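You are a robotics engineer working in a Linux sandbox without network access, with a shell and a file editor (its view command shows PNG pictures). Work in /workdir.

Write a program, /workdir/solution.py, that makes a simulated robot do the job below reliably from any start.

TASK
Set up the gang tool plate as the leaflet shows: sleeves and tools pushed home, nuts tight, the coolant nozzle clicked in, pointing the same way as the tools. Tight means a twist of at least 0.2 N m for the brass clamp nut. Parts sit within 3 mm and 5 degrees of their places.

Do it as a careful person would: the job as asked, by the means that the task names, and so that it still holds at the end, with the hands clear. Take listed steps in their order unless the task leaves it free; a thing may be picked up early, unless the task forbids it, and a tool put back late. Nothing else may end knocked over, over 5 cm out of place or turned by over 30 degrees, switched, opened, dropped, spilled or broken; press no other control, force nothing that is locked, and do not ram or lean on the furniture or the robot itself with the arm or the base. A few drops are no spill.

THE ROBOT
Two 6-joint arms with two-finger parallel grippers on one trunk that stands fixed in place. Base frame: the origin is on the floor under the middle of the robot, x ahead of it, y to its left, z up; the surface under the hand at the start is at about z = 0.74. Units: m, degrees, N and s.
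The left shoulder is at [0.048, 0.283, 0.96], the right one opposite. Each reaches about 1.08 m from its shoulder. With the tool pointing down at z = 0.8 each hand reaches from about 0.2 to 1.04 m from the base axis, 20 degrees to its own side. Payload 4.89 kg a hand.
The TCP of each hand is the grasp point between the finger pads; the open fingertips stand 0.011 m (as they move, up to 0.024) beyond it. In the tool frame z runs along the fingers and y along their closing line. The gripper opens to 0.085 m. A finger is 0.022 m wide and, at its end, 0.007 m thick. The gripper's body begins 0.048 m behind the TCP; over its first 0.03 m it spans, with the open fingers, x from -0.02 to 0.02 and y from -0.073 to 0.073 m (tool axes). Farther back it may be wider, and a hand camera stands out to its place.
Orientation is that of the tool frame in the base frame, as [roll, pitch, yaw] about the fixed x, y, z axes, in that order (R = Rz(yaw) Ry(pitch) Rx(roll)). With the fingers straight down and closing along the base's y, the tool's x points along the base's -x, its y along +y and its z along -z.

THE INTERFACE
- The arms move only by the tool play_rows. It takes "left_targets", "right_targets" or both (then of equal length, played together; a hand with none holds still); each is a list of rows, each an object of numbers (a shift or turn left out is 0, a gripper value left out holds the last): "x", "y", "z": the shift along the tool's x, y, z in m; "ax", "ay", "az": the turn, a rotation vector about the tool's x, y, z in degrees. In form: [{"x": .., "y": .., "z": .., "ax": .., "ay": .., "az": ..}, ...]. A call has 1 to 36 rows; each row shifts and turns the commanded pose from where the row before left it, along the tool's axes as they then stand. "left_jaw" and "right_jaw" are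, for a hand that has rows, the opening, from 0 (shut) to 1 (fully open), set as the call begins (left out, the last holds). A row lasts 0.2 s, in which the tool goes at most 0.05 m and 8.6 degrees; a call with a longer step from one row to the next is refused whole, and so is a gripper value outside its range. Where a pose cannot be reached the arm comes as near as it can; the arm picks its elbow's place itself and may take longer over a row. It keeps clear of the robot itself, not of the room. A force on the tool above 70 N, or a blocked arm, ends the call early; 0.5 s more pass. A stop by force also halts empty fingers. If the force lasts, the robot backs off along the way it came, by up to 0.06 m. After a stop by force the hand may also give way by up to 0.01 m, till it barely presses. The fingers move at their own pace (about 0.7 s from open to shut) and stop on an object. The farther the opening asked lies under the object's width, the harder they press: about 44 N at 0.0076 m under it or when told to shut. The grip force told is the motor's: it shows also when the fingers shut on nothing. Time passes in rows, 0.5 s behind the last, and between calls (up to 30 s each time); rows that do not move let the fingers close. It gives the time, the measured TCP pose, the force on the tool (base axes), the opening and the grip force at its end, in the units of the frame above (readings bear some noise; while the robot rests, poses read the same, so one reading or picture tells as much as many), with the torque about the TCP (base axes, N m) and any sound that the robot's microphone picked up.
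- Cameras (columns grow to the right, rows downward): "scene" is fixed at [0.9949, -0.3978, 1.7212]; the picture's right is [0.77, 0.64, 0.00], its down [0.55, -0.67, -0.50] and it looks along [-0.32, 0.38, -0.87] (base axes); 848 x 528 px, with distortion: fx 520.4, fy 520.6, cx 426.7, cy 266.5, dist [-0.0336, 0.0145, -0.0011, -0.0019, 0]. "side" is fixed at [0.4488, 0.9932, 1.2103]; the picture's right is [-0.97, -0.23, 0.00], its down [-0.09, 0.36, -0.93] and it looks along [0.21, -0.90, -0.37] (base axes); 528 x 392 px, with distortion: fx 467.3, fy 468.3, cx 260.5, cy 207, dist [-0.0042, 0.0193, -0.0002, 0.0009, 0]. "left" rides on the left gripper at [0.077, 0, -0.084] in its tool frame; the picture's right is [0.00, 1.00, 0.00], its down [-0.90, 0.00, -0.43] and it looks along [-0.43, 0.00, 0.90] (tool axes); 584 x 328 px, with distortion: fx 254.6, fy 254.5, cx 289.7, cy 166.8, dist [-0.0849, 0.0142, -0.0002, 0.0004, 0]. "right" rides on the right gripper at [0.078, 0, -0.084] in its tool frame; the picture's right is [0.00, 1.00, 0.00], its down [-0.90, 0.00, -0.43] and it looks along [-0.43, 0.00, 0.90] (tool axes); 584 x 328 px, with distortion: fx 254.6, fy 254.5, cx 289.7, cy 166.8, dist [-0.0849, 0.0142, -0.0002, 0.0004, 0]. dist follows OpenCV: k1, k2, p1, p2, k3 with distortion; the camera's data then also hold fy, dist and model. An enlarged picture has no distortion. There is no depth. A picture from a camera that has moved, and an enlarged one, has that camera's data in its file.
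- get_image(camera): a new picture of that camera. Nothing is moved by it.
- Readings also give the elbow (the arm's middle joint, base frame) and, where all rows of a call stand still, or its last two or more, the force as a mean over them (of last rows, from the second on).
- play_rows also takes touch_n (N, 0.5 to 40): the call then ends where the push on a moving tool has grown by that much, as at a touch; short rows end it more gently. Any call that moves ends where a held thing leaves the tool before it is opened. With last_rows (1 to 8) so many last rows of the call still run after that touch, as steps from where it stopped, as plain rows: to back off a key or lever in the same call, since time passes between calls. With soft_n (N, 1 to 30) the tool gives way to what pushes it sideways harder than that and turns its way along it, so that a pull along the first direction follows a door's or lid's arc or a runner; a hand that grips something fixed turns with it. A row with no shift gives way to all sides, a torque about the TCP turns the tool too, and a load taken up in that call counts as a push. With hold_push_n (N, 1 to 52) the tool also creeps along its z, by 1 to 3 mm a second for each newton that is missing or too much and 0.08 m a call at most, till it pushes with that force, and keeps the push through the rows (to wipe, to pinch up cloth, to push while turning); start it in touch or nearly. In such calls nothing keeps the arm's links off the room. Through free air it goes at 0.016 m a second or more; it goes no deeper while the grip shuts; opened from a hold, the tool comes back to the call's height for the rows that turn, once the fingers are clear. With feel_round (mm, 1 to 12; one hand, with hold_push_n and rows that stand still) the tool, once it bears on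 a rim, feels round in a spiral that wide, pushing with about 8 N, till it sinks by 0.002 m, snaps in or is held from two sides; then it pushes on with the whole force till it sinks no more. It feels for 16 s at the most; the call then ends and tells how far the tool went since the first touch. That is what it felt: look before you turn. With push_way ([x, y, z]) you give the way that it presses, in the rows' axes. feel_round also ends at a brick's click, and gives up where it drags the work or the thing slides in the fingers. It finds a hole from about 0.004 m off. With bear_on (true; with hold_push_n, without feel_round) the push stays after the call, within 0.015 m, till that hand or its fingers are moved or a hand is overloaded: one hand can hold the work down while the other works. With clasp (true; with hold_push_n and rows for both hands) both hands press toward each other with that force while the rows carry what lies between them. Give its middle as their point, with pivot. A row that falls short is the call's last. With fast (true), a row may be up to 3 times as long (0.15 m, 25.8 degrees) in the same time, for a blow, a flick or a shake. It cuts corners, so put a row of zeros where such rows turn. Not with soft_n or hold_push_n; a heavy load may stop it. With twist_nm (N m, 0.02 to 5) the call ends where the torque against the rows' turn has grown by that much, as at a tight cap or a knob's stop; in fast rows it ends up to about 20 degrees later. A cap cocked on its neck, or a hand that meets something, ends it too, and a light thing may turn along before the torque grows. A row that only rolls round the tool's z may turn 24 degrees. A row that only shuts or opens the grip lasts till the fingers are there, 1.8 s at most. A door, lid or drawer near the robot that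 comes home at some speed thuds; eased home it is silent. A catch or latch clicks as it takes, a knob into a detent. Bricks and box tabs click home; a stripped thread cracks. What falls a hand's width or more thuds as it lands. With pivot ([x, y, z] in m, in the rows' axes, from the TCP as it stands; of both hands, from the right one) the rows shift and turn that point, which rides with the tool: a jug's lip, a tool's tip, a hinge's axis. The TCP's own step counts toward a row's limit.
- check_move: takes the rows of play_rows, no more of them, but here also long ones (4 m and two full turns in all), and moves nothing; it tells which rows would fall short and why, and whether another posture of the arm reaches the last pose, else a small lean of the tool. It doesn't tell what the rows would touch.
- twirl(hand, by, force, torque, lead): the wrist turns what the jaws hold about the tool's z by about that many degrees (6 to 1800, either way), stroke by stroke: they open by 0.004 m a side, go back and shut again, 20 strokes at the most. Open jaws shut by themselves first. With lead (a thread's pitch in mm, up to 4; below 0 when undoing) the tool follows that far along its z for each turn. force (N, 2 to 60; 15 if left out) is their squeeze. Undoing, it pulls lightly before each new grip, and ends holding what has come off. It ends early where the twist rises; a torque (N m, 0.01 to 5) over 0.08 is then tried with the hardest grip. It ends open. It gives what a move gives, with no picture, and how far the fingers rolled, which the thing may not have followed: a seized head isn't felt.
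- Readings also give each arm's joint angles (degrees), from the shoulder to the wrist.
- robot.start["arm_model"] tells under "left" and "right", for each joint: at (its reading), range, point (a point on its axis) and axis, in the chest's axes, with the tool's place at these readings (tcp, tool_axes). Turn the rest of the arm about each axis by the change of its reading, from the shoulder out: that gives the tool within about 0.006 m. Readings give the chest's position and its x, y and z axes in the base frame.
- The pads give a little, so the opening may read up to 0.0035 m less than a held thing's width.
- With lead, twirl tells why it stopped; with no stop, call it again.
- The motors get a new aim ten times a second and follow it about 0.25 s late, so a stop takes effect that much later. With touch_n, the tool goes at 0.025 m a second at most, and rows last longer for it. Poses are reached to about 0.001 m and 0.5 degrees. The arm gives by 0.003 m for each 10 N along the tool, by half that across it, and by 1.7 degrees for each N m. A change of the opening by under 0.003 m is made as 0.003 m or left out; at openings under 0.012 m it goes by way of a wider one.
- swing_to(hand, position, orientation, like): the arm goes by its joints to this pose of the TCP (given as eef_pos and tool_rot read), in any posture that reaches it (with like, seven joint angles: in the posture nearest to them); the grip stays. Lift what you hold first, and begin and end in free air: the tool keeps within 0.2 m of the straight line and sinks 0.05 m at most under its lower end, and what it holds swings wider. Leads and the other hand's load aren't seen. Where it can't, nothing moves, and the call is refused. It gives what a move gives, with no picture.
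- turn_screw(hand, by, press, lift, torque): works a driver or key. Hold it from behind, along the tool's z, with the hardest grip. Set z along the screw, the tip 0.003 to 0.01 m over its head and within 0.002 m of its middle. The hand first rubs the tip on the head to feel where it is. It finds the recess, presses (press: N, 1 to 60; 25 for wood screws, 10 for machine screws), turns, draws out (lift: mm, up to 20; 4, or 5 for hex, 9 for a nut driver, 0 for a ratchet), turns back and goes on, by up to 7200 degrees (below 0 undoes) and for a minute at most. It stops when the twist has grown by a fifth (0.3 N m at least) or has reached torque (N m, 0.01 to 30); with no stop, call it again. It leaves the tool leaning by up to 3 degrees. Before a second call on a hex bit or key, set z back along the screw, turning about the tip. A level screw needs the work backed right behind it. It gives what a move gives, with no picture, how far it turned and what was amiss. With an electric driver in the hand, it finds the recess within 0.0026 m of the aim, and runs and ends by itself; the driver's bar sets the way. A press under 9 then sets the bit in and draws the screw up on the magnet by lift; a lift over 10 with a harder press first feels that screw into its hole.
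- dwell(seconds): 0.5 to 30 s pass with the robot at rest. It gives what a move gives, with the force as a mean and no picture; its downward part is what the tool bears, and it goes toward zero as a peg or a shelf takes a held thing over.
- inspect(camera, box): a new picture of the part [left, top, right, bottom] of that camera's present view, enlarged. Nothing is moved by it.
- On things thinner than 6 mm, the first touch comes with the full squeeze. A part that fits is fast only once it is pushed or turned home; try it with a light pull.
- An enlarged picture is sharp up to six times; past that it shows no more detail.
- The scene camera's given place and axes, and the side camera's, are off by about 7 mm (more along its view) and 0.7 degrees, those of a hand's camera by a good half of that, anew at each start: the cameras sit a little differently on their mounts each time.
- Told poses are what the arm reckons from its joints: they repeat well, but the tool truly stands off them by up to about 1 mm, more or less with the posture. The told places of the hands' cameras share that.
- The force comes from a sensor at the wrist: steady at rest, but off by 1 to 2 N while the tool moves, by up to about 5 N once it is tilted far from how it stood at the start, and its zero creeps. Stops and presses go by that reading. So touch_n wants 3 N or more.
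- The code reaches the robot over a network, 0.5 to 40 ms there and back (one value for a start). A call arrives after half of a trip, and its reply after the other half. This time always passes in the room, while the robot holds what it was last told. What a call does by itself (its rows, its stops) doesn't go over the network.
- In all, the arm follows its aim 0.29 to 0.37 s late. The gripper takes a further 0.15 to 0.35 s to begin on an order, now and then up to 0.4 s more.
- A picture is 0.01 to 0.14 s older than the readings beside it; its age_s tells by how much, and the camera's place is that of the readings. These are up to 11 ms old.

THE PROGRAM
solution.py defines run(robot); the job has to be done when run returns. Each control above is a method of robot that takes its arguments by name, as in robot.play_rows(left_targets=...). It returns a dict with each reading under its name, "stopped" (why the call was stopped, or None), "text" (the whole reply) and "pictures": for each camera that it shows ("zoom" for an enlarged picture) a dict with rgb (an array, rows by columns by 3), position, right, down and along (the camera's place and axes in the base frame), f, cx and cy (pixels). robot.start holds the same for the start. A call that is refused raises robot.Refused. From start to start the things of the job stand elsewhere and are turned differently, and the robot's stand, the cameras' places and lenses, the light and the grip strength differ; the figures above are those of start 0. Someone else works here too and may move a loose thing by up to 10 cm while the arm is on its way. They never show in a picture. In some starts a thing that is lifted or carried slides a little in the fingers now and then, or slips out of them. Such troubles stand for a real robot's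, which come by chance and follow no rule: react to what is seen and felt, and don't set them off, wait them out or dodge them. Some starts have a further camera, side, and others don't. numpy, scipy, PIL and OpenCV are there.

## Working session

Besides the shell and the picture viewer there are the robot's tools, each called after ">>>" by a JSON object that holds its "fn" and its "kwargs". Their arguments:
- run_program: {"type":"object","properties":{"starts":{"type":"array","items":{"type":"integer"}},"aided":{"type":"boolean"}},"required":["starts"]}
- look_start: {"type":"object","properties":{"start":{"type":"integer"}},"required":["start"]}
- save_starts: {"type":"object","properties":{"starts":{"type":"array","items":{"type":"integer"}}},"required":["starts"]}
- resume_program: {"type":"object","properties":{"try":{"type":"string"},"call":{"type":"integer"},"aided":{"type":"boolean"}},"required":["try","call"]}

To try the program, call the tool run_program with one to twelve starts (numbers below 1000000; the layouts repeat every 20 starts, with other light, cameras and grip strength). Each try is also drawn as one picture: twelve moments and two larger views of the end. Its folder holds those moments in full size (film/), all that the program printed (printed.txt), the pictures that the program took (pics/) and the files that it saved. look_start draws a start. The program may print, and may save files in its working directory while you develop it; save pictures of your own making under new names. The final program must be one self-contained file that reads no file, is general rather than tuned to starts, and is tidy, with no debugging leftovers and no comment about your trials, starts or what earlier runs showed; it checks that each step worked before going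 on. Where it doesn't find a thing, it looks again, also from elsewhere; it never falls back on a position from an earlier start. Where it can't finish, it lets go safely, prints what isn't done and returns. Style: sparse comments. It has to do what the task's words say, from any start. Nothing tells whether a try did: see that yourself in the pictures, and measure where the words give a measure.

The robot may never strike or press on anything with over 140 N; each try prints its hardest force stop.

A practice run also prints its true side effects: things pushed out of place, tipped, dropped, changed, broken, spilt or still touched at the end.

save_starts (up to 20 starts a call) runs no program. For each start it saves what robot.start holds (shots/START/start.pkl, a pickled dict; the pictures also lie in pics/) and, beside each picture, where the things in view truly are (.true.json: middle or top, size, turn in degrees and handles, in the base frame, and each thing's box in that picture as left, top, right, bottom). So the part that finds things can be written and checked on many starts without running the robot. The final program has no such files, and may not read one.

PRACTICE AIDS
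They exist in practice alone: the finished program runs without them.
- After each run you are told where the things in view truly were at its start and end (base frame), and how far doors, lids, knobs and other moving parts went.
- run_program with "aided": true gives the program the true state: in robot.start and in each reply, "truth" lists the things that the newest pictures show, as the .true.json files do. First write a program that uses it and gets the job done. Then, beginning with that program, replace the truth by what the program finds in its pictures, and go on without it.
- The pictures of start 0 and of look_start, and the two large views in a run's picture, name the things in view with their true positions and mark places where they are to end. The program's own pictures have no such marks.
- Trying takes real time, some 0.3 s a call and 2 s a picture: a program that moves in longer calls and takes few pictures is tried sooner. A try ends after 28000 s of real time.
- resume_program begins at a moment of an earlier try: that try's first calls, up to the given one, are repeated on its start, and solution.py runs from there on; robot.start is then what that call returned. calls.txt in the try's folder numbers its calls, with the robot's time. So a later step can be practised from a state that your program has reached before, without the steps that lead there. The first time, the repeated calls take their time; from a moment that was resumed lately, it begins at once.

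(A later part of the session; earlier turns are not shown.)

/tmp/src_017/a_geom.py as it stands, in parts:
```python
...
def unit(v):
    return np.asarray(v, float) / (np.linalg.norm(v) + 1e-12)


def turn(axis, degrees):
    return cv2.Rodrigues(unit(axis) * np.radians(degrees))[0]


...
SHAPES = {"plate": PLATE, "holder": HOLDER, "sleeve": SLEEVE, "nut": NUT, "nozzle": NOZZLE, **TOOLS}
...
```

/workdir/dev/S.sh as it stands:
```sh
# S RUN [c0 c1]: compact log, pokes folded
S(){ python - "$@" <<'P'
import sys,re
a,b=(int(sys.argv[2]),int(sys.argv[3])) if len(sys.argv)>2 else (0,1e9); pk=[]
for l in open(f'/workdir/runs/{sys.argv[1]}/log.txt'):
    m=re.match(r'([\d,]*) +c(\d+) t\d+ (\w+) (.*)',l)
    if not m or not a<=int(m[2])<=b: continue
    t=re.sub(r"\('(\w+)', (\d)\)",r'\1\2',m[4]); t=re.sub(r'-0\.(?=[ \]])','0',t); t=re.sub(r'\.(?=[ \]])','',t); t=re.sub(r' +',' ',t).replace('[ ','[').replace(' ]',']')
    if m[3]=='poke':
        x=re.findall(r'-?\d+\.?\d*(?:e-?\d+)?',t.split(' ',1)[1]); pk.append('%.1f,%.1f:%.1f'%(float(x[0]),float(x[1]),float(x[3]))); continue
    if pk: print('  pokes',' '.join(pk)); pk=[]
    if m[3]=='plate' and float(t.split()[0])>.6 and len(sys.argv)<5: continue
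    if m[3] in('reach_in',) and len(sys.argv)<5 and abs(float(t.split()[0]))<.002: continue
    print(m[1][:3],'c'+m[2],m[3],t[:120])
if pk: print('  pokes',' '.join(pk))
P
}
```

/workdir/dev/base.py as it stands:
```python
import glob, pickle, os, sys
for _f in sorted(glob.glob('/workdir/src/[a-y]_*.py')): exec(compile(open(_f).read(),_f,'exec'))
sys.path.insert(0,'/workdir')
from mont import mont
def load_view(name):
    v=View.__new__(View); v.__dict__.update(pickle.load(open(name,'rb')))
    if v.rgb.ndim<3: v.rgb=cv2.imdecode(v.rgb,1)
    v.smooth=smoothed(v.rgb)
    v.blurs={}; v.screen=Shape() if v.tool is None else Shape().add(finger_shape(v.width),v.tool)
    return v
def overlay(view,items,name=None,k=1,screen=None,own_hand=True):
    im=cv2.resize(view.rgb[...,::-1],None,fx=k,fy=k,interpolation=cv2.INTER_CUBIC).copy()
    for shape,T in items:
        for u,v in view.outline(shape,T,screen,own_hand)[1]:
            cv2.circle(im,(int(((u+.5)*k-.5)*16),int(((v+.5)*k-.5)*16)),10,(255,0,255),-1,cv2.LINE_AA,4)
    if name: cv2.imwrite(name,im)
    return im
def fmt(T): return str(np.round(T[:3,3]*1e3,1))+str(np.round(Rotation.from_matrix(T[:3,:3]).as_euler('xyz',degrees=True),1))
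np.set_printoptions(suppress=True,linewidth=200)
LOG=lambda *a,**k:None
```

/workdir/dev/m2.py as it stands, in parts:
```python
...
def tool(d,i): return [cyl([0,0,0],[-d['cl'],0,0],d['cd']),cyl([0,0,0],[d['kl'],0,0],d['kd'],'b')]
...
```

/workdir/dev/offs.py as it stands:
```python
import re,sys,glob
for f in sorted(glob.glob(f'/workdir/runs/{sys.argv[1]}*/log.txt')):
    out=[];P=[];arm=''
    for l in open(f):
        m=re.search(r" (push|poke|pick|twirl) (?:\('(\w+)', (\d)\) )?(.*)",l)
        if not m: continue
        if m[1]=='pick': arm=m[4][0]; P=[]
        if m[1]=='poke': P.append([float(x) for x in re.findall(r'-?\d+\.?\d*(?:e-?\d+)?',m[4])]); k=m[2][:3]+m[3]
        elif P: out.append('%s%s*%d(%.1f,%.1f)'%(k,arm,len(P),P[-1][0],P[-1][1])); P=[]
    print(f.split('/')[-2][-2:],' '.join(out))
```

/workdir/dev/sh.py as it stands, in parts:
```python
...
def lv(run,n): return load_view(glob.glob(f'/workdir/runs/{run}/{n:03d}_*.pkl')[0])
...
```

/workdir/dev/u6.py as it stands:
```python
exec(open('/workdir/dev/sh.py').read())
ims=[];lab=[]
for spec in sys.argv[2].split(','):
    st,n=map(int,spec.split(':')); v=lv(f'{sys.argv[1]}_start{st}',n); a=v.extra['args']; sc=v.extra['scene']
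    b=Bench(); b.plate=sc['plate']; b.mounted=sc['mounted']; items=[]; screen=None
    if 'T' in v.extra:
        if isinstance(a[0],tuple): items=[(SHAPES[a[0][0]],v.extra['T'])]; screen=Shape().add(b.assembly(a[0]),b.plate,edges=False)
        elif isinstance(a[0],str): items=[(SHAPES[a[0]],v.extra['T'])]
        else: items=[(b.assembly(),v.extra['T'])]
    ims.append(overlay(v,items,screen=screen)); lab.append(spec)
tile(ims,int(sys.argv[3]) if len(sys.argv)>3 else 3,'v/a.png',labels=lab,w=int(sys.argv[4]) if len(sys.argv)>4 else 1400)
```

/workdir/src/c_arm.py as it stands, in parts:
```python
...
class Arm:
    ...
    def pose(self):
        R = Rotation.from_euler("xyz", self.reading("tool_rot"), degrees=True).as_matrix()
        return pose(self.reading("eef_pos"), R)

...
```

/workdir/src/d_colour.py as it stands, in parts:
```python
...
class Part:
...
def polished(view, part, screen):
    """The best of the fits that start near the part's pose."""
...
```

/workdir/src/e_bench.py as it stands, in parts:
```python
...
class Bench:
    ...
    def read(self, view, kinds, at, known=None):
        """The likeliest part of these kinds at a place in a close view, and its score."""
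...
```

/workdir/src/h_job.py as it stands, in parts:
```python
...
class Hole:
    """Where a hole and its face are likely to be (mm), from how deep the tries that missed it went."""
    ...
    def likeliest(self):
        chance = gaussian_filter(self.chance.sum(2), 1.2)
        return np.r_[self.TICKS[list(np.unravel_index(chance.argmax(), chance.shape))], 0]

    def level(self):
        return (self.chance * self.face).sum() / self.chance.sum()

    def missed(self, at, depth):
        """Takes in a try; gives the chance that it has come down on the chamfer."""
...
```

View /workdir/v/a.png

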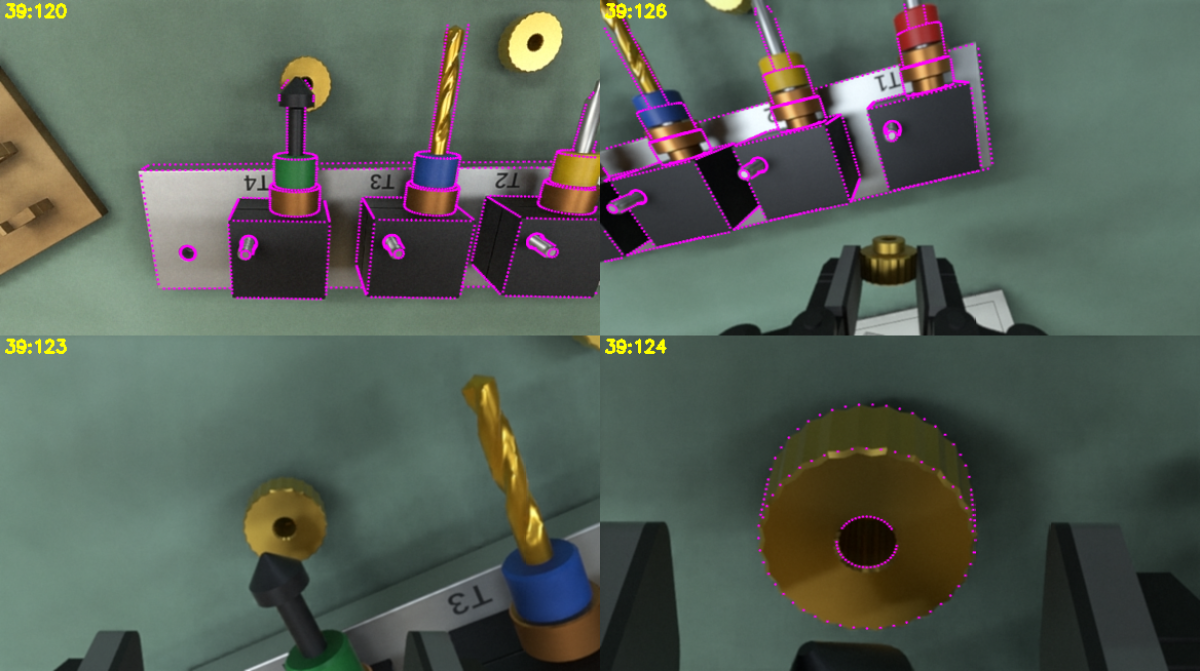

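```bash
cd /workdir && cat > dev/nozoff.py <<'EOF'
exec(open('/workdir/dev/sh.py').read())
import re,sys
for f in sorted(sum((glob.glob(f'/workdir/runs/{r}_*/log.txt') for r in sys.argv[1:]),[])):
    run=f.split('/')[3]; out=[]; n=None
    for l in open(f):
        if ' held nozzle' in l: n=int(l[:3]); sc=l.split()[5]
        if "poke ('nozzle" in l:
            if n:
                v=lv(run,n); T=v.extra['T']; s=unit(T[:3,3]-v.eye)@T[:3,:3]; t=v.tool[:3,2]@T[:3,:3]; out.append('\n  %s sight %s tool %s:'%(sc,s.round(1)[1:],t.round(1)[1:])); n=None
            x=re.findall(r'-?\d+\.?\d*(?:e-?\d+)?',l.split(')')[1]); out.append('%.1f,%.1f:%.1f'%(float(x[0]),float(x[1]),float(x[3])))
    if out and run!='021_start31': print(run,*out)
    elif out: print(run,[o for o in out if 'sight' in o][0])
EOF
python dev/nozoff.py 019 020 021; python dev/offs.py 021
```

```text
019_start21 
  0.778 sight [-0.9 -0.3] tool [-0.7 -0.7]: -0.3,-0.1:0.1 -0.0,0.5:2.1 -0.0,0.4:4.0 -0.1,0.5:5.7
019_start33 
  0.884 sight [-0.9 -0.5] tool [-0.5 -0.9]: 0.7,-0.2:1.6 0.7,-0.5:3.4 0.6,-0.2:5.3
019_start34 
  0.865 sight [-1.  -0.3] tool [-0.7 -0.7]: -0.4,0.6:0.8 -0.3,-1.1:-0.2 -0.4,0.8:1.9 -0.6,0.7:3.3 -0.4,0.9:5.8
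020_start33 
  0.899 sight [-1.  -0.3] tool [-0.7 -0.7]: -0.3,1.0:-0.9 -0.1,-0.4:-0.2 0.2,-0.4:3.3 -0.1,-0.6:7.2
020_start34 
  0.802 sight [-0.9 -0.3] tool [-0.7 -0.7]: -0.6,0.1:1.5 -0.5,0.0:2.6 -0.5,0.3:9.2
021_start20 
  0.823 sight [-1.  -0.3] tool [-0.7 -0.7]: -0.0,-0.1:3.0 0.0,-0.1:4.4 -0.0,-0.3:8.4
021_start24 
  0.826 sight [-1.  -0.3] tool [-0.7 -0.7]: -0.2,0.2:1.0 -0.5,-0.0:-0.0 -0.3,-0.1:-0.2 -0.4,-0.1:0.8 0.6,0.7:-0.8 -0.5,-0.3:-0.3 -0.1,-0.3:-0.7 -0.5,0.0:1.8 -0.4,0.2:3.1 -0.5,-0.2:8.5
021_start25 
  0.792 sight [-0.9 -0.3] tool [-0.7 -0.7]: 0.2,0.2:2.3 0.4,0.1:4.2 0.4,0.1:9.0
021_start27 
  0.872 sight [-1.  -0.3] tool [-0.7 -0.7]: -0.4,-0.0:1.2 -0.0,-0.2:3.2 -0.3,-0.2:5.7
021_start29 
  0.717 sight [-1.  -0.3] tool [-0.7 -0.7]: -0.5,0.9:0.6 -0.5,0.9:2.5 -0.5,0.6:4.1 -0.4,0.7:9.2
021_start31 
  0.802 sight [-0.9 -0.4] tool [-0.6 -0.8]:
021_start38 
  0.819 sight [-0.9 -0.3] tool [-0.7 -0.7]: 0.1,-0.4:0.9 -0.0,-0.0:1.6 -0.2,-0.0:3.2 -0.3,-0.2:5.5
021_start39 
  0.849 sight [-0.9 -0.4] tool [-0.6 -0.8]: -0.1,-0.2:1.5 0.0,-0.3:3.0 0.1,-0.3:5.7
20 hol0l*1(0.1,-0.1) hol1l*1(0.4,-0.0) hol2l*1(-0.0,0.1) hol3l*1(0.1,-0.5) sle0r*1(-0.1,0.6) sle1r*1(0.1,0.6) sle2r*1(-0.4,0.6) sle3r*1(-0.5,0.8) red0r*1(0.5,0.2) yel1r*1(0.1,0.3) blu2r*1(0.2,0.1) gre3r*1(0.2,-0.2) nut0l*1(-0.2,-0.3) nut1r*1(0.3,-0.2) nut2l*2(0.2,0.7) nut3l*1(0.1,-0.1) noz0l*3(-0.0,-0.3)
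24 hol0r*1(-0.1,0.0) hol1l*1(-0.2,-0.9) hol2l*1(-0.4,-0.0) hol3l*3(0.8,-0.4) sle0r*1(-0.3,0.3) sle1r*1(-0.1,0.6) sle2r*1(-0.3,0.5) sle3r*1(-0.0,0.9) red0r*1(-0.0,0.9) yel1l*3(-0.3,-0.2) blu2r*2(0.0,0.6) gre3l*1(-0.2,0.1) nut0l*1(-0.1,-0.4) nut1l*2(-0.0,-0.3) nut2r*1(-0.2,0.1) nut3l*1(0.0,0.2)
25 hol0r*1(0.1,-0.2) hol1l*1(0.1,0.1) hol2l*1(0.1,-0.3) hol3l*1(0.1,0.2) sle0r*3(0.9,1.1) sle1r*1(0.3,0.7) sle2r*1(0.1,0.7) sle3r*3(0.2,1.0) red0r*1(0.2,0.6) yel1r*1(0.5,0.9) blu2r*1(0.9,0.4) gre3r*1(0.6,0.2) nut0r*1(0.4,-0.1) nut1l*4(0.1,-0.7) nut2l*3(0.7,-0.0) nut3l*5(0.8,-1.3)
27 hol0l*1(0.3,0.0) hol1l*1(0.3,0.5) hol2r*1(-0.2,0.0) hol3l*1(0.7,0.2) sle0r*1(0.0,0.3) sle1r*1(0.3,0.6) sle2r*2(-0.0,0.1) sle3r*1(0.3,0.4) red0r*1(0.3,-0.1) yel1r*2(0.3,0.1) blu2r*2(0.1,-0.3) gre3r*2(0.2,-0.3) nut0l*1(0.2,0.1) nut1l*3(1.0,0.7) nut2l*1(0.1,0.6) nut3l*1(0.1,0.7) noz0r*3(-0.3,-0.2)
29 hol0r*1(-0.8,0.2) hol1r*1(0.5,-0.3) hol2l*1(-0.2,0.2) hol3r*1(-0.5,0.1) sle0r*15(-2.4,0.1) sle1r*1(0.1,0.4) sle2r*1(0.9,-0.0) sle3l*1(0.4,0.4) red0r*2(0.2,-0.0) yel1r*1(0.4,-0.0) blu2r*1(0.1,0.1) gre3r*2(0.4,0.0) nut0r*1(-0.1,0.8) nut1r*1(-0.0,0.5) nut2l*1(0.3,0.3) nut3r*2(0.4,0.3)
31 hol0l*1(0.3,0.1) hol1l*1(-0.2,0.7) hol2l*2(0.2,-0.3) hol3l*2(-0.2,0.1) sle0r*5(-0.8,0.7) sle1r*1(-0.2,0.8) sle2r*3(-0.7,0.9) sle3r*1(-0.2,0.7) red0r*1(0.2,0.4) yel1r*2(0.1,0.5) blu2r*1(0.2,0.3) gre3r*1(-0.1,0.5) nut0l*1(0.3,0.1) nut1r*2(1.0,0.6) nut2l*6(0.9,0.2) nut3l*1(0.6,-0.1) noz0r*37(0.0,-2.4)
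38 hol0l*1(0.4,-0.2) hol1r*1(0.2,-0.0) hol2l*3(0.2,-0.4) hol3l*2(-0.0,0.2) sle0l*1(-0.3,0.1) sle1r*2(-0.1,-0.0) sle2r*4(-0.6,-0.9) sle3r*1(-0.1,-0.4) red0l*1(0.1,0.2) yel1r*1(-0.1,0.0) blu2r*2(0.2,-0.2) gre3r*1(0.3,0.2) nut0l*2(0.2,-0.5) nut1l*1(0.7,-0.1) nut2l*1(0.4,0.5) nut3l*1(-0.2,0.1) noz0r*4(-0.3,-0.2)
39 hol0l*1(0.3,0.0) hol1l*1(0.2,0.5) hol2r*4(-0.3,-0.1) hol3l*1(0.2,-0.2) sle0r*2(-0.2,-0.7) sle1r*8(-0.2,1.4) sle2r*1(-0.1,0.2) sle3r*1(0.2,0.5) red0r*2(0.3,0.4) yel1r*1(0.3,0.1) blu2r*2(0.3,0.2) gre3r*1(0.2,0.7) nut0r*1(-0.4,0.3) nut1l*1(0.6,-0.0) nut2r*1(-0.1,0.2) nut3r*1(-0.1,0.5) noz0r*3(0.1,-0.3)
```

```bash
cd /workdir && cat > /tmp/h.py <<'EOF'
exec(open('/workdir/dev/sh.py').read())
for seq in ("-0.1,0.4:0.7 -0.1,0.4:0.7 0.1,0.4:0.7 0.2,0.2:0.6 -0.2,0.0:0.8 -0.1,0.2:1.2 -0.2,0.4:1.1 -0.1,0.0:0.5","-0.2,0.2:1.0 -0.5,-0.0:-0.0 -0.3,-0.1:-0.2 -0.4,-0.1:0.8 0.6,0.7:-0.8 -0.5,-0.3:-0.3 -0.1,-0.3:-0.7 -0.5,0.0:1.8"):
    h=Hole(np.zeros(3),1.3)
    for p in seq.split():
        a,d=p.split(':'); a=[float(x) for x in a.split(',')]; aim=h.likeliest()[:2].round(1); print(aim,'->',p,'lvl %.1f'%h.level(),'ch %.2f'%h.missed(a,float(d)))
    print()
EOF
python /tmp/h.py; grep "poke ('nozzle" runs/021_start31/log.txt | head -8 | cut -c1-130;  . dev/S.sh; S 021_start29 170 270 | cut -c1-300
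```

```text
[0. 0.] -> -0.1,0.4:0.7 lvl 0.0 ch 0.36
[ 0.  -0.4] -> -0.1,0.4:0.7 lvl 0.3 ch 0.31
[ 0.  -0.4] -> 0.1,0.4:0.7 lvl 0.5 ch 0.26
[ 0.  -0.4] -> 0.2,0.2:0.6 lvl 0.5 ch 0.27
[-0.4 -0.4] -> -0.2,0.0:0.8 lvl 0.5 ch 0.27
[ 0.  -0.8] -> -0.1,0.2:1.2 lvl 0.6 ch 0.23
[-0.2 -0.6] -> -0.2,0.4:1.1 lvl 0.7 ch 0.23
[-0.8  0. ] -> -0.1,0.0:0.5 lvl 0.8 ch 0.12

[0. 0.] -> -0.2,0.2:1.0 lvl 0.0 ch 0.44
[ 0.2 -0.4] -> -0.5,-0.0:-0.0 lvl 0.6 ch 0.24
[0.4 0.2] -> -0.3,-0.1:-0.2 lvl 0.2 ch 0.23
[0.4 0.6] -> -0.4,-0.1:0.8 lvl -0.2 ch 0.23
[0.4 0.4] -> 0.6,0.7:-0.8 lvl 0.2 ch 0.14
[ 0.2 -0.6] -> -0.5,-0.3:-0.3 lvl -0.3 ch 0.35
[ 0.2 -0.6] -> -0.1,-0.3:-0.7 lvl -0.5 ch 0.16
[-1.   0.4] -> -0.5,0.0:1.8 lvl -0.7 ch 0.32

    c758 t1859 poke ('nozzle', 0) [-0.134  0.354  0.   ] 0.741 5 [-0.5  2.2  2.6]
    c763 t1867 poke ('nozzle', 0) [-0.136  0.434  0.   ] 0.742 5 [-0.3  2.3  2.2]
    c766 t1872 poke ('nozzle', 0) [0.069 0.356 0.   ] 0.666 5 [0.5 1.7 2.1]
    c771 t1880 poke ('nozzle', 0) [0.151 0.156 0.   ] 0.642 5 [0.  2.  1.8]
    c776 t1887 poke ('nozzle', 0) [-0.233  0.003  0.   ] 0.766 5 [-0.1  1.2  1.7]
    c781 t1895 poke ('nozzle', 0) [-0.07   0.212  0.   ] 1.17 5 [0.7 1.8 1.3]
    c786 t1903 poke ('nozzle', 0) [-0.214  0.351  0.   ] 1.07 5 [1.  2.  1.1]
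    c791 t1910 poke ('nozzle', 0) [-0.092  0.006  0.   ] 0.466 5 [-0.3  1.7  1. ]
 c177 closed sleeve 0.0227 [-0.2 0 0.9][0 -0.2 0]
057 c180 held sleeve 0.969 [0.1 0.1 2.8][0 0.4 -0.1]
 c185 closed sleeve 0.0232 [0.2 0 0.4][0 -0.1 0]
058 c188 held sleeve 0.681 [-0.3 0 0][0 0.3 -0.1]
  pokes 0.3,0.6:-0.0 -0.3,0.4:0.1 -0.1,-0.6:-0.3 0.7,0.5:-0.1 0.3,0.6:-0.1 -0.1,-0.3:0.0 0.7,-0.1:-0.0 0.4,0.5:-0.1
060 c226 held sleeve 0.662 [-0.3 0.1 -0.1][0 0.2 -0.1]
  pokes -0.7,0.9:-0.2 -0.7,0.0:-0.3 0.6,0.2:-0.4 2.0,-1.5:-0.6 -2.9,0.1:0.7 -2.6,0.2:0.9 -2.4,0.1:10.7
 c252 push sleeve0 7 [-1.7 -0.1 -0.4][0.5 0.4 0.1] [-1.3 0.9 -1] False
 c253 push sleeve0 10 [-1.6 -0.1 -0.4][0.5 0.6 0.1] [-2.1 0.3 -1] False
063 c257 measure sleeve0 0.887 0.565 [0 0.2 -0.5][0.2 0.3 0]
 c257 pick sleeve1 right 0.0785
064 c259 identify ['sleeve'] [0.667 -0.324 0.77] sleeve[660.7 -329.6 769.8][-178.3 89.5 -167.2]C 0.809
065 c263 near sleeve 0.855 [0.2 0.4 0.2][-0.1 0.4 0]
 c269 closed sleeve 0.0232 [0.4 0 -0.1][0 0.3 0]
```

```bash
cd /workdir && . dev/S.sh; S 021_start38 385 490 | cut -c1-140; echo; S 021_start25 515 560 | cut -c1-150; echo; S 021_start39 760 790 | cut -c1-150;
```

```text
090 c388 near yellow 0.581 [0.2 -0.1 0][0 0 0]
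 c395 closed yellow 0.0196 [0.5 0 -0.1][0 0.2 0]
091 c398 held yellow 0.428 [0.7 0.2 0.1][0 0 0.3]
 c403 closed yellow 0.0196 [0.3 0 -0.6][0 0 0]
092 c406 held yellow 0.267 [-0.5 0 0][0 0 0]
 c406 trouble yellow1 the yellow sits oddly in the fingers
093 c408 held yellow 0.306 [-0.4 -0.2 -0.1][0 0.1 -0.2]
095 c415 measure yellow1 0.134 0 [0 -0.2 -10.5][0 0 0]
096 c418 identify ['nut', 'yellow'] [0.418 0.127 0.755] yellow[412.1 121.3 750.1][-0.3 88.2 178.6]0.74 0.864
097 c441 survey {} [769.2 74.1 740][0 0 -88.1] [859.2 -11.2 740][0 0 -6.2] [880 -717 740][0 0 -3.1]
 c441 pick yellow1 right 0.455
109 c443 identify ['yellow'] [0.419 0.121 0.75] yellow[427.4 118.8 750.1][-177.1 89.6 -175.2]0.74 0.571
 c444 moved yellow1 the yellow lies differently
111 c447 measure yellow1 0.143 0.00787 [0 0 -1.2][0 0 0]
 c447 pick yellow1 left 0.245
112 c449 identify ['yellow'] [0.42 0.119 0.75] yellow[413 118.6 749.9][-1 89.5 178.9]0.74 0.832
 c450 moved yellow1 the yellow lies differently
114 c452 measure yellow1 0.094 0.00918 [0 0.1 -1.3][0.1 0 0]
 c452 pick yellow1 right 0.277
115 c455 identify ['yellow'] [0.42 0.119 0.75] yellow[427.3 119.1 750.1][-179.4 90 -177.1]0.74 0.616
 c456 moved yellow1 the yellow lies differently
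117 c459 measure yellow1 0.106 0.00787 [0 0 -1.3][0 0 0]
 c459 pick yellow1 right 0.121
118 c462 identify ['yellow'] [0.42 0.119 0.75] yellow[413.1 118.1 749.7][15.6 89.7 -163.8]0.74 0.672
 c463 moved yellow1 the yellow lies differently
120 c466 measure yellow1 0.109 0 [0 0.1 -1.3][0 0 0]
 c466 pick yellow1 right 0.667
121 c469 identify ['yellow'] [0.42 0.118 0.75] yellow[412.5 118.4 749.7][8.6 89.2 -171.8]0.74 0.733
122 c473 near yellow 0.792 [0.1 0 0.2][0 -0.1 0.2]
 c479 closed yellow 0.0196 [0 0 0.1][0 -0.3 0]
123 c482 held yellow 0.709 [0 0.1 0.1][0 0.1 0.1]
  pokes -0.1,0.0:9.1
 c489 push yellow1 7 [0.2 0 0.7][0.5 -0.1 -0.1] [-0.6 1.2 0.4] False
 c490 push yellow1 10 [-0.1 0.1 0.7][0.5 0 -0.1] [-1.6 0.9 0] False

131 c517 plate 0.477 [0 -0.1 0][0 0 0.1]
132 c517 measure nut0 0.648 0.906 [0 -0.1 3][0.1 0 0]
 c517 twirl s rolled: 720.0 / strokes: 6 [659.4 -174.4 828.2][179.7 -0.7 -170.6]
133 c524 plate 0.471 [0.1 0 0][0 0 0]
134 c524 measure nut0 0.734 0.891 [0 -0.2 0.9][0.2 0 0]
 c524 twirl s rolled: 720.0 / strokes: 6 [659.1 -174.4 825.2][179.8 0.3 -170.7]
135 c528 plate 0.472 [0.4 0.3 0][0 0 -0.2]
136 c528 measure nut0 0.679 0.799 [0.1 -0.1 0.4][0.1 0.1 0]
 c528 twirl s rolled: 19.0 / strokes: 2 / stopped: the twist at the wrist rose to the torque asked for [658.8 -173.8 825.2][-179.9 0
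137 c531 plate 0.496 [-1.1 -0.4 0][0 0 0.1]
138 c531 measure nut0 0.744 0.791 [0.4 0 1.9][0 0.2 0]
 c531 trouble nut0 the nut isn't home
139 c535 plate 0.474 [1.5 0.4 0][0 0 -0.5]
140 c535 measure nut0 0.348 0.782 [0 0 -1.6][0 0 0]
141 c537 plate 0.53 [-0.7 0 0][0 0 0.8]
 c541 closed nut 0.0243 [0.2 0 -0.3][0 0 0]
142 c544 plate 0.427 [-0.1 -0.3 0][0 0 -0.5]
143 c544 measure nut0 0.33 0.825 [0.1 -0.1 -0.5][0.1 0 0]
 c544 twirl s rolled: 82.0 / strokes: 3 / stopped: the twist at the wrist rose to the torque asked for [659.6 -173.9 824.4][-179.9 -
144 c547 plate 0.583 [-0.6 0.2 0][0 0 0.5]
145 c547 measure nut0 0.383 0.772 [0.1 -0.1 -1.1][0 0 0]
 c547 pick nut1 left 0.0275
146 c550 identify ['nut'] [0.52 0.075 0.751] nut[520.2 75.1 739.8][0.1 0 0]0.74 0.602
147 c554 near nut 0.881 [0.5 0.3 0][-0.1 -0.4 0]
 c560 closed nut 0.0248 [-0.4 0 -0.8][0 -0.1 0]

 c761 moved nozzle0 a part has been laid somewhere else
 c761 pick nozzle0 right 1.56
195 c763 identify ['nozzle'] [0.707 0.162 0.749] nozzle[764.8 136.1 750][91.2 8.3 -120]0.74 0.793
196 c767 near nozzle 0.76 [0.9 -0.7 0][0 -0.6 0.1]
 c773 closed nozzle 0.02 [0.7 0 0.9][0 -0.1 0]
 c774 trouble nozzle0 the nozzle can't be seated as it is held
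197 c776 held nozzle 0.718 [0.2 0 0.1][0.8 0.1 -0.5]
199 c783 measure nozzle0 0.175 0 [0 -0.1 -0.1][1.1 -0.1 13.5]
 c783 pick nozzle0 right 1.67
200 c785 identify ['nozzle'] [0.707 0.162 0.749] nozzle[765 135.9 750][90 8 -119.9]0.74 0.939
201 c789 near nozzle 0.868 [-0.4 -0.3 0][0 0 -0.3]
```

```bash
cd /workdir && for s in 20 24 25 27 29 31 38 39; do grep " twirl " runs/021_start$s/log.txt | sed -E 's/.*rolled: ([0-9]+).*strokes: ([0-9]+).*/\1\/\2/' | tr '\n' ' '; echo; done; python - <<'EOF'
import re
s=open('/workdir/dev/u6.py').read()
s=s.replace("    ims.append(","    elif len(a)>2 and a[2]: items=[(SHAPES[a[2][0]],a[2][1])]\n    ims.append(")
open('/workdir/dev/u6.py','w').write(s)
EOF
python dev/u6.py 021 38:90,38:91,38:92,38:109,38:112,38:115 3 1500
```

```text
720/6 720/6 720/6 8/2 720/6 720/6 720/6 8/2 720/6 720/6 720/6 38/2 720/6 720/6 720/6 18/2 
720/6 720/6 720/6 9/2 720/6 720/6 720/6 36/2 720/6 720/6 720/6 9/2 720/6 720/6 720/6 0/2 
720/6 720/6 720/6 19/2 82/3 720/6 720/6 720/6 30/2 720/6 720/6 720/6 19/2 720/6 720/6 720/6 9/2 
720/6 720/6 720/6 161/4 720/6 720/6 720/6 8/2 720/6 720/6 720/6 18/2 720/6 720/6 720/6 67/4 
720/6 720/6 720/6 171/4 720/6 720/6 720/6 185/5 720/6 720/6 720/6 18/2 720/6 720/6 720/6 18/2 
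720/6 720/6 720/6 9/2 720/6 720/6 720/6 35/2 720/6 720/6 720/6 0/2 720/6 720/6 720/6 22/2 
720/6 720/6 720/6 8/2 720/6 720/6 720/6 13/2 720/6 720/6 720/6 8/2 720/6 720/6 720/6 26/2 
720/6 720/6 720/6 8/2 720/6 720/6 720/6 0/2 720/6 720/6 720/6 9/2 720/6 720/6 720/6 8/2 
```

View /workdir/v/a.png

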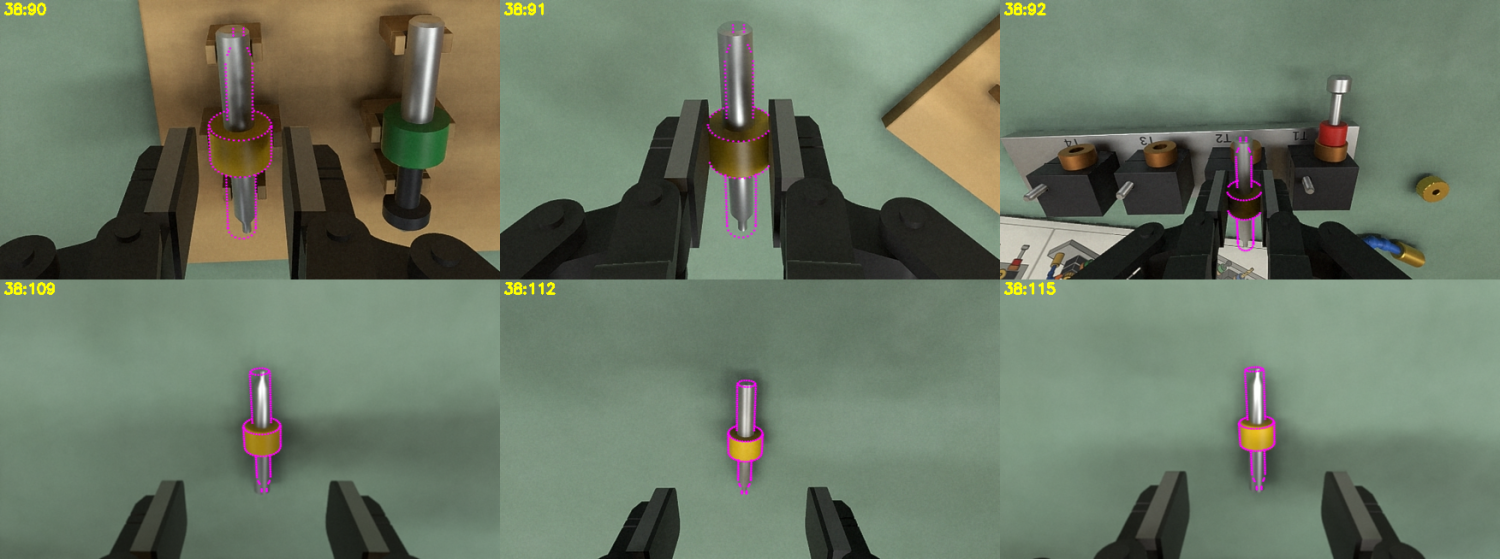

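```bash
cd /workdir && cat > dev/flip.py <<'EOF'
exec(open('/workdir/dev/sh.py').read())
import sys
FL=pose((0,0,-0.014),turn(X,180))
for kind in sys.argv[2:]:
  for f in sorted(glob.glob(f'/workdir/runs/{sys.argv[1]}*/log.txt')):
    run=f.split('/')[3]; out=[]
    for l in open(f):
        if ' near '+kind in l or ' identify ' in l and ' '+kind+'[' in l:
            v=lv(run,int(l[:3])); a=v.extra['args']
            p=Part(*a[2]) if ' identify' in l else Part(kind,v.extra['T'],cradled=v.extra['T'][2,3]>.765)
            if ' identify' in l and a[3]<.45: continue
            s=[polished(v,Part(kind,T,p.floor,p.cradled),None)[1] for T in (p.T,p.T@FL)]
            out.append('%s%s %.2f/%.2f'%(l[:3],'N' if ' near' in l else '',*s))
    print(kind,run[4:],*out,sep='  ')
EOF
python dev/flip.py 021 yellow red green;  python dev/flip.py 017 yellow
```

```text
yellow  start20  013 0.87/0.68  091 0.62/0.51  092N 0.77/0.45
yellow  start24  019 0.48/0.46  020 0.69/0.59  116 0.66/0.53  117N 0.77/0.47
yellow  start25  011 0.64/0.82  091 0.59/0.50  092 0.62/0.49  093N 0.77/0.43
yellow  start27  014 0.82/0.69  089 0.75/0.52  090N 0.79/0.49
yellow  start29  013 0.85/0.67  115 0.77/0.56  116N 0.82/0.54
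yellow  start31  015 0.85/0.61  091 0.81/0.59  092N 0.83/0.49
yellow  start38  017 0.68/0.83  089 0.64/0.88  090N 0.59/0.87  096 0.84/0.71  109 0.57/0.55  112 0.84/0.56  115 0.59/0.49  118 0.67/0.52  121 0.73/0.53  122N 0.80/0.51
yellow  start39  012 0.89/0.63  090 0.80/0.56  091N 0.80/0.50
red  start20  009 0.54/0.75  015 0.69/0.57  084 0.65/0.54  085N 0.76/0.44
red  start24  017 0.67/0.49  109 0.73/0.55  110N 0.54/0.31
red  start25  013 0.60/0.53  084 0.61/0.50  085N 0.68/0.42
red  start27  015 0.56/0.44  082 0.66/0.54  083N 0.74/0.48
red  start29  015 0.63/0.62  108 0.69/0.54  109N 0.79/0.44
red  start31  011 0.75/0.52  084 0.75/0.52  085N 0.64/0.42
red  start38  012 0.78/0.53  082 0.76/0.52  083N 0.75/0.45
red  start39  014 0.72/0.62  083 0.72/0.56  084N 0.75/0.42
green  start20  010 0.81/0.59  105 0.71/0.55  106N 0.63/0.44
green  start24  018 0.77/0.48  130 0.55/0.42  131N 0.55/0.29
green  start25  014 0.64/0.52  106 0.66/0.56  107N 0.35/0.21
green  start27  016 0.74/0.52  103 0.65/0.50  104N 0.76/0.41
green  start29  011 0.69/0.57  129 0.65/0.52  130N 0.69/0.44
green  start31  012 0.80/0.56  105 0.72/0.53  106N 0.77/0.50
green  start38  013 0.82/0.55  134 0.62/0.45  135N 0.54/0.32
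green  start39  015 0.76/0.57  104 0.69/0.53  105N 0.69/0.46
yellow  start20  013 0.87/0.68
yellow  start22  004 0.62/0.46
yellow  start24  017 0.57/0.82  018 0.69/0.59
yellow  start25  011 0.83/0.66  106 0.59/0.47  107N 0.73/0.41
yellow  start28  017 0.78/0.60
yellow  start32  015 0.61/0.88
yellow  start34  013 0.84/0.67  115 0.77/0.58  116N 0.83/0.49
yellow  start37  014 0.73/0.66  123 0.62/0.45  124N 0.79/0.45
```

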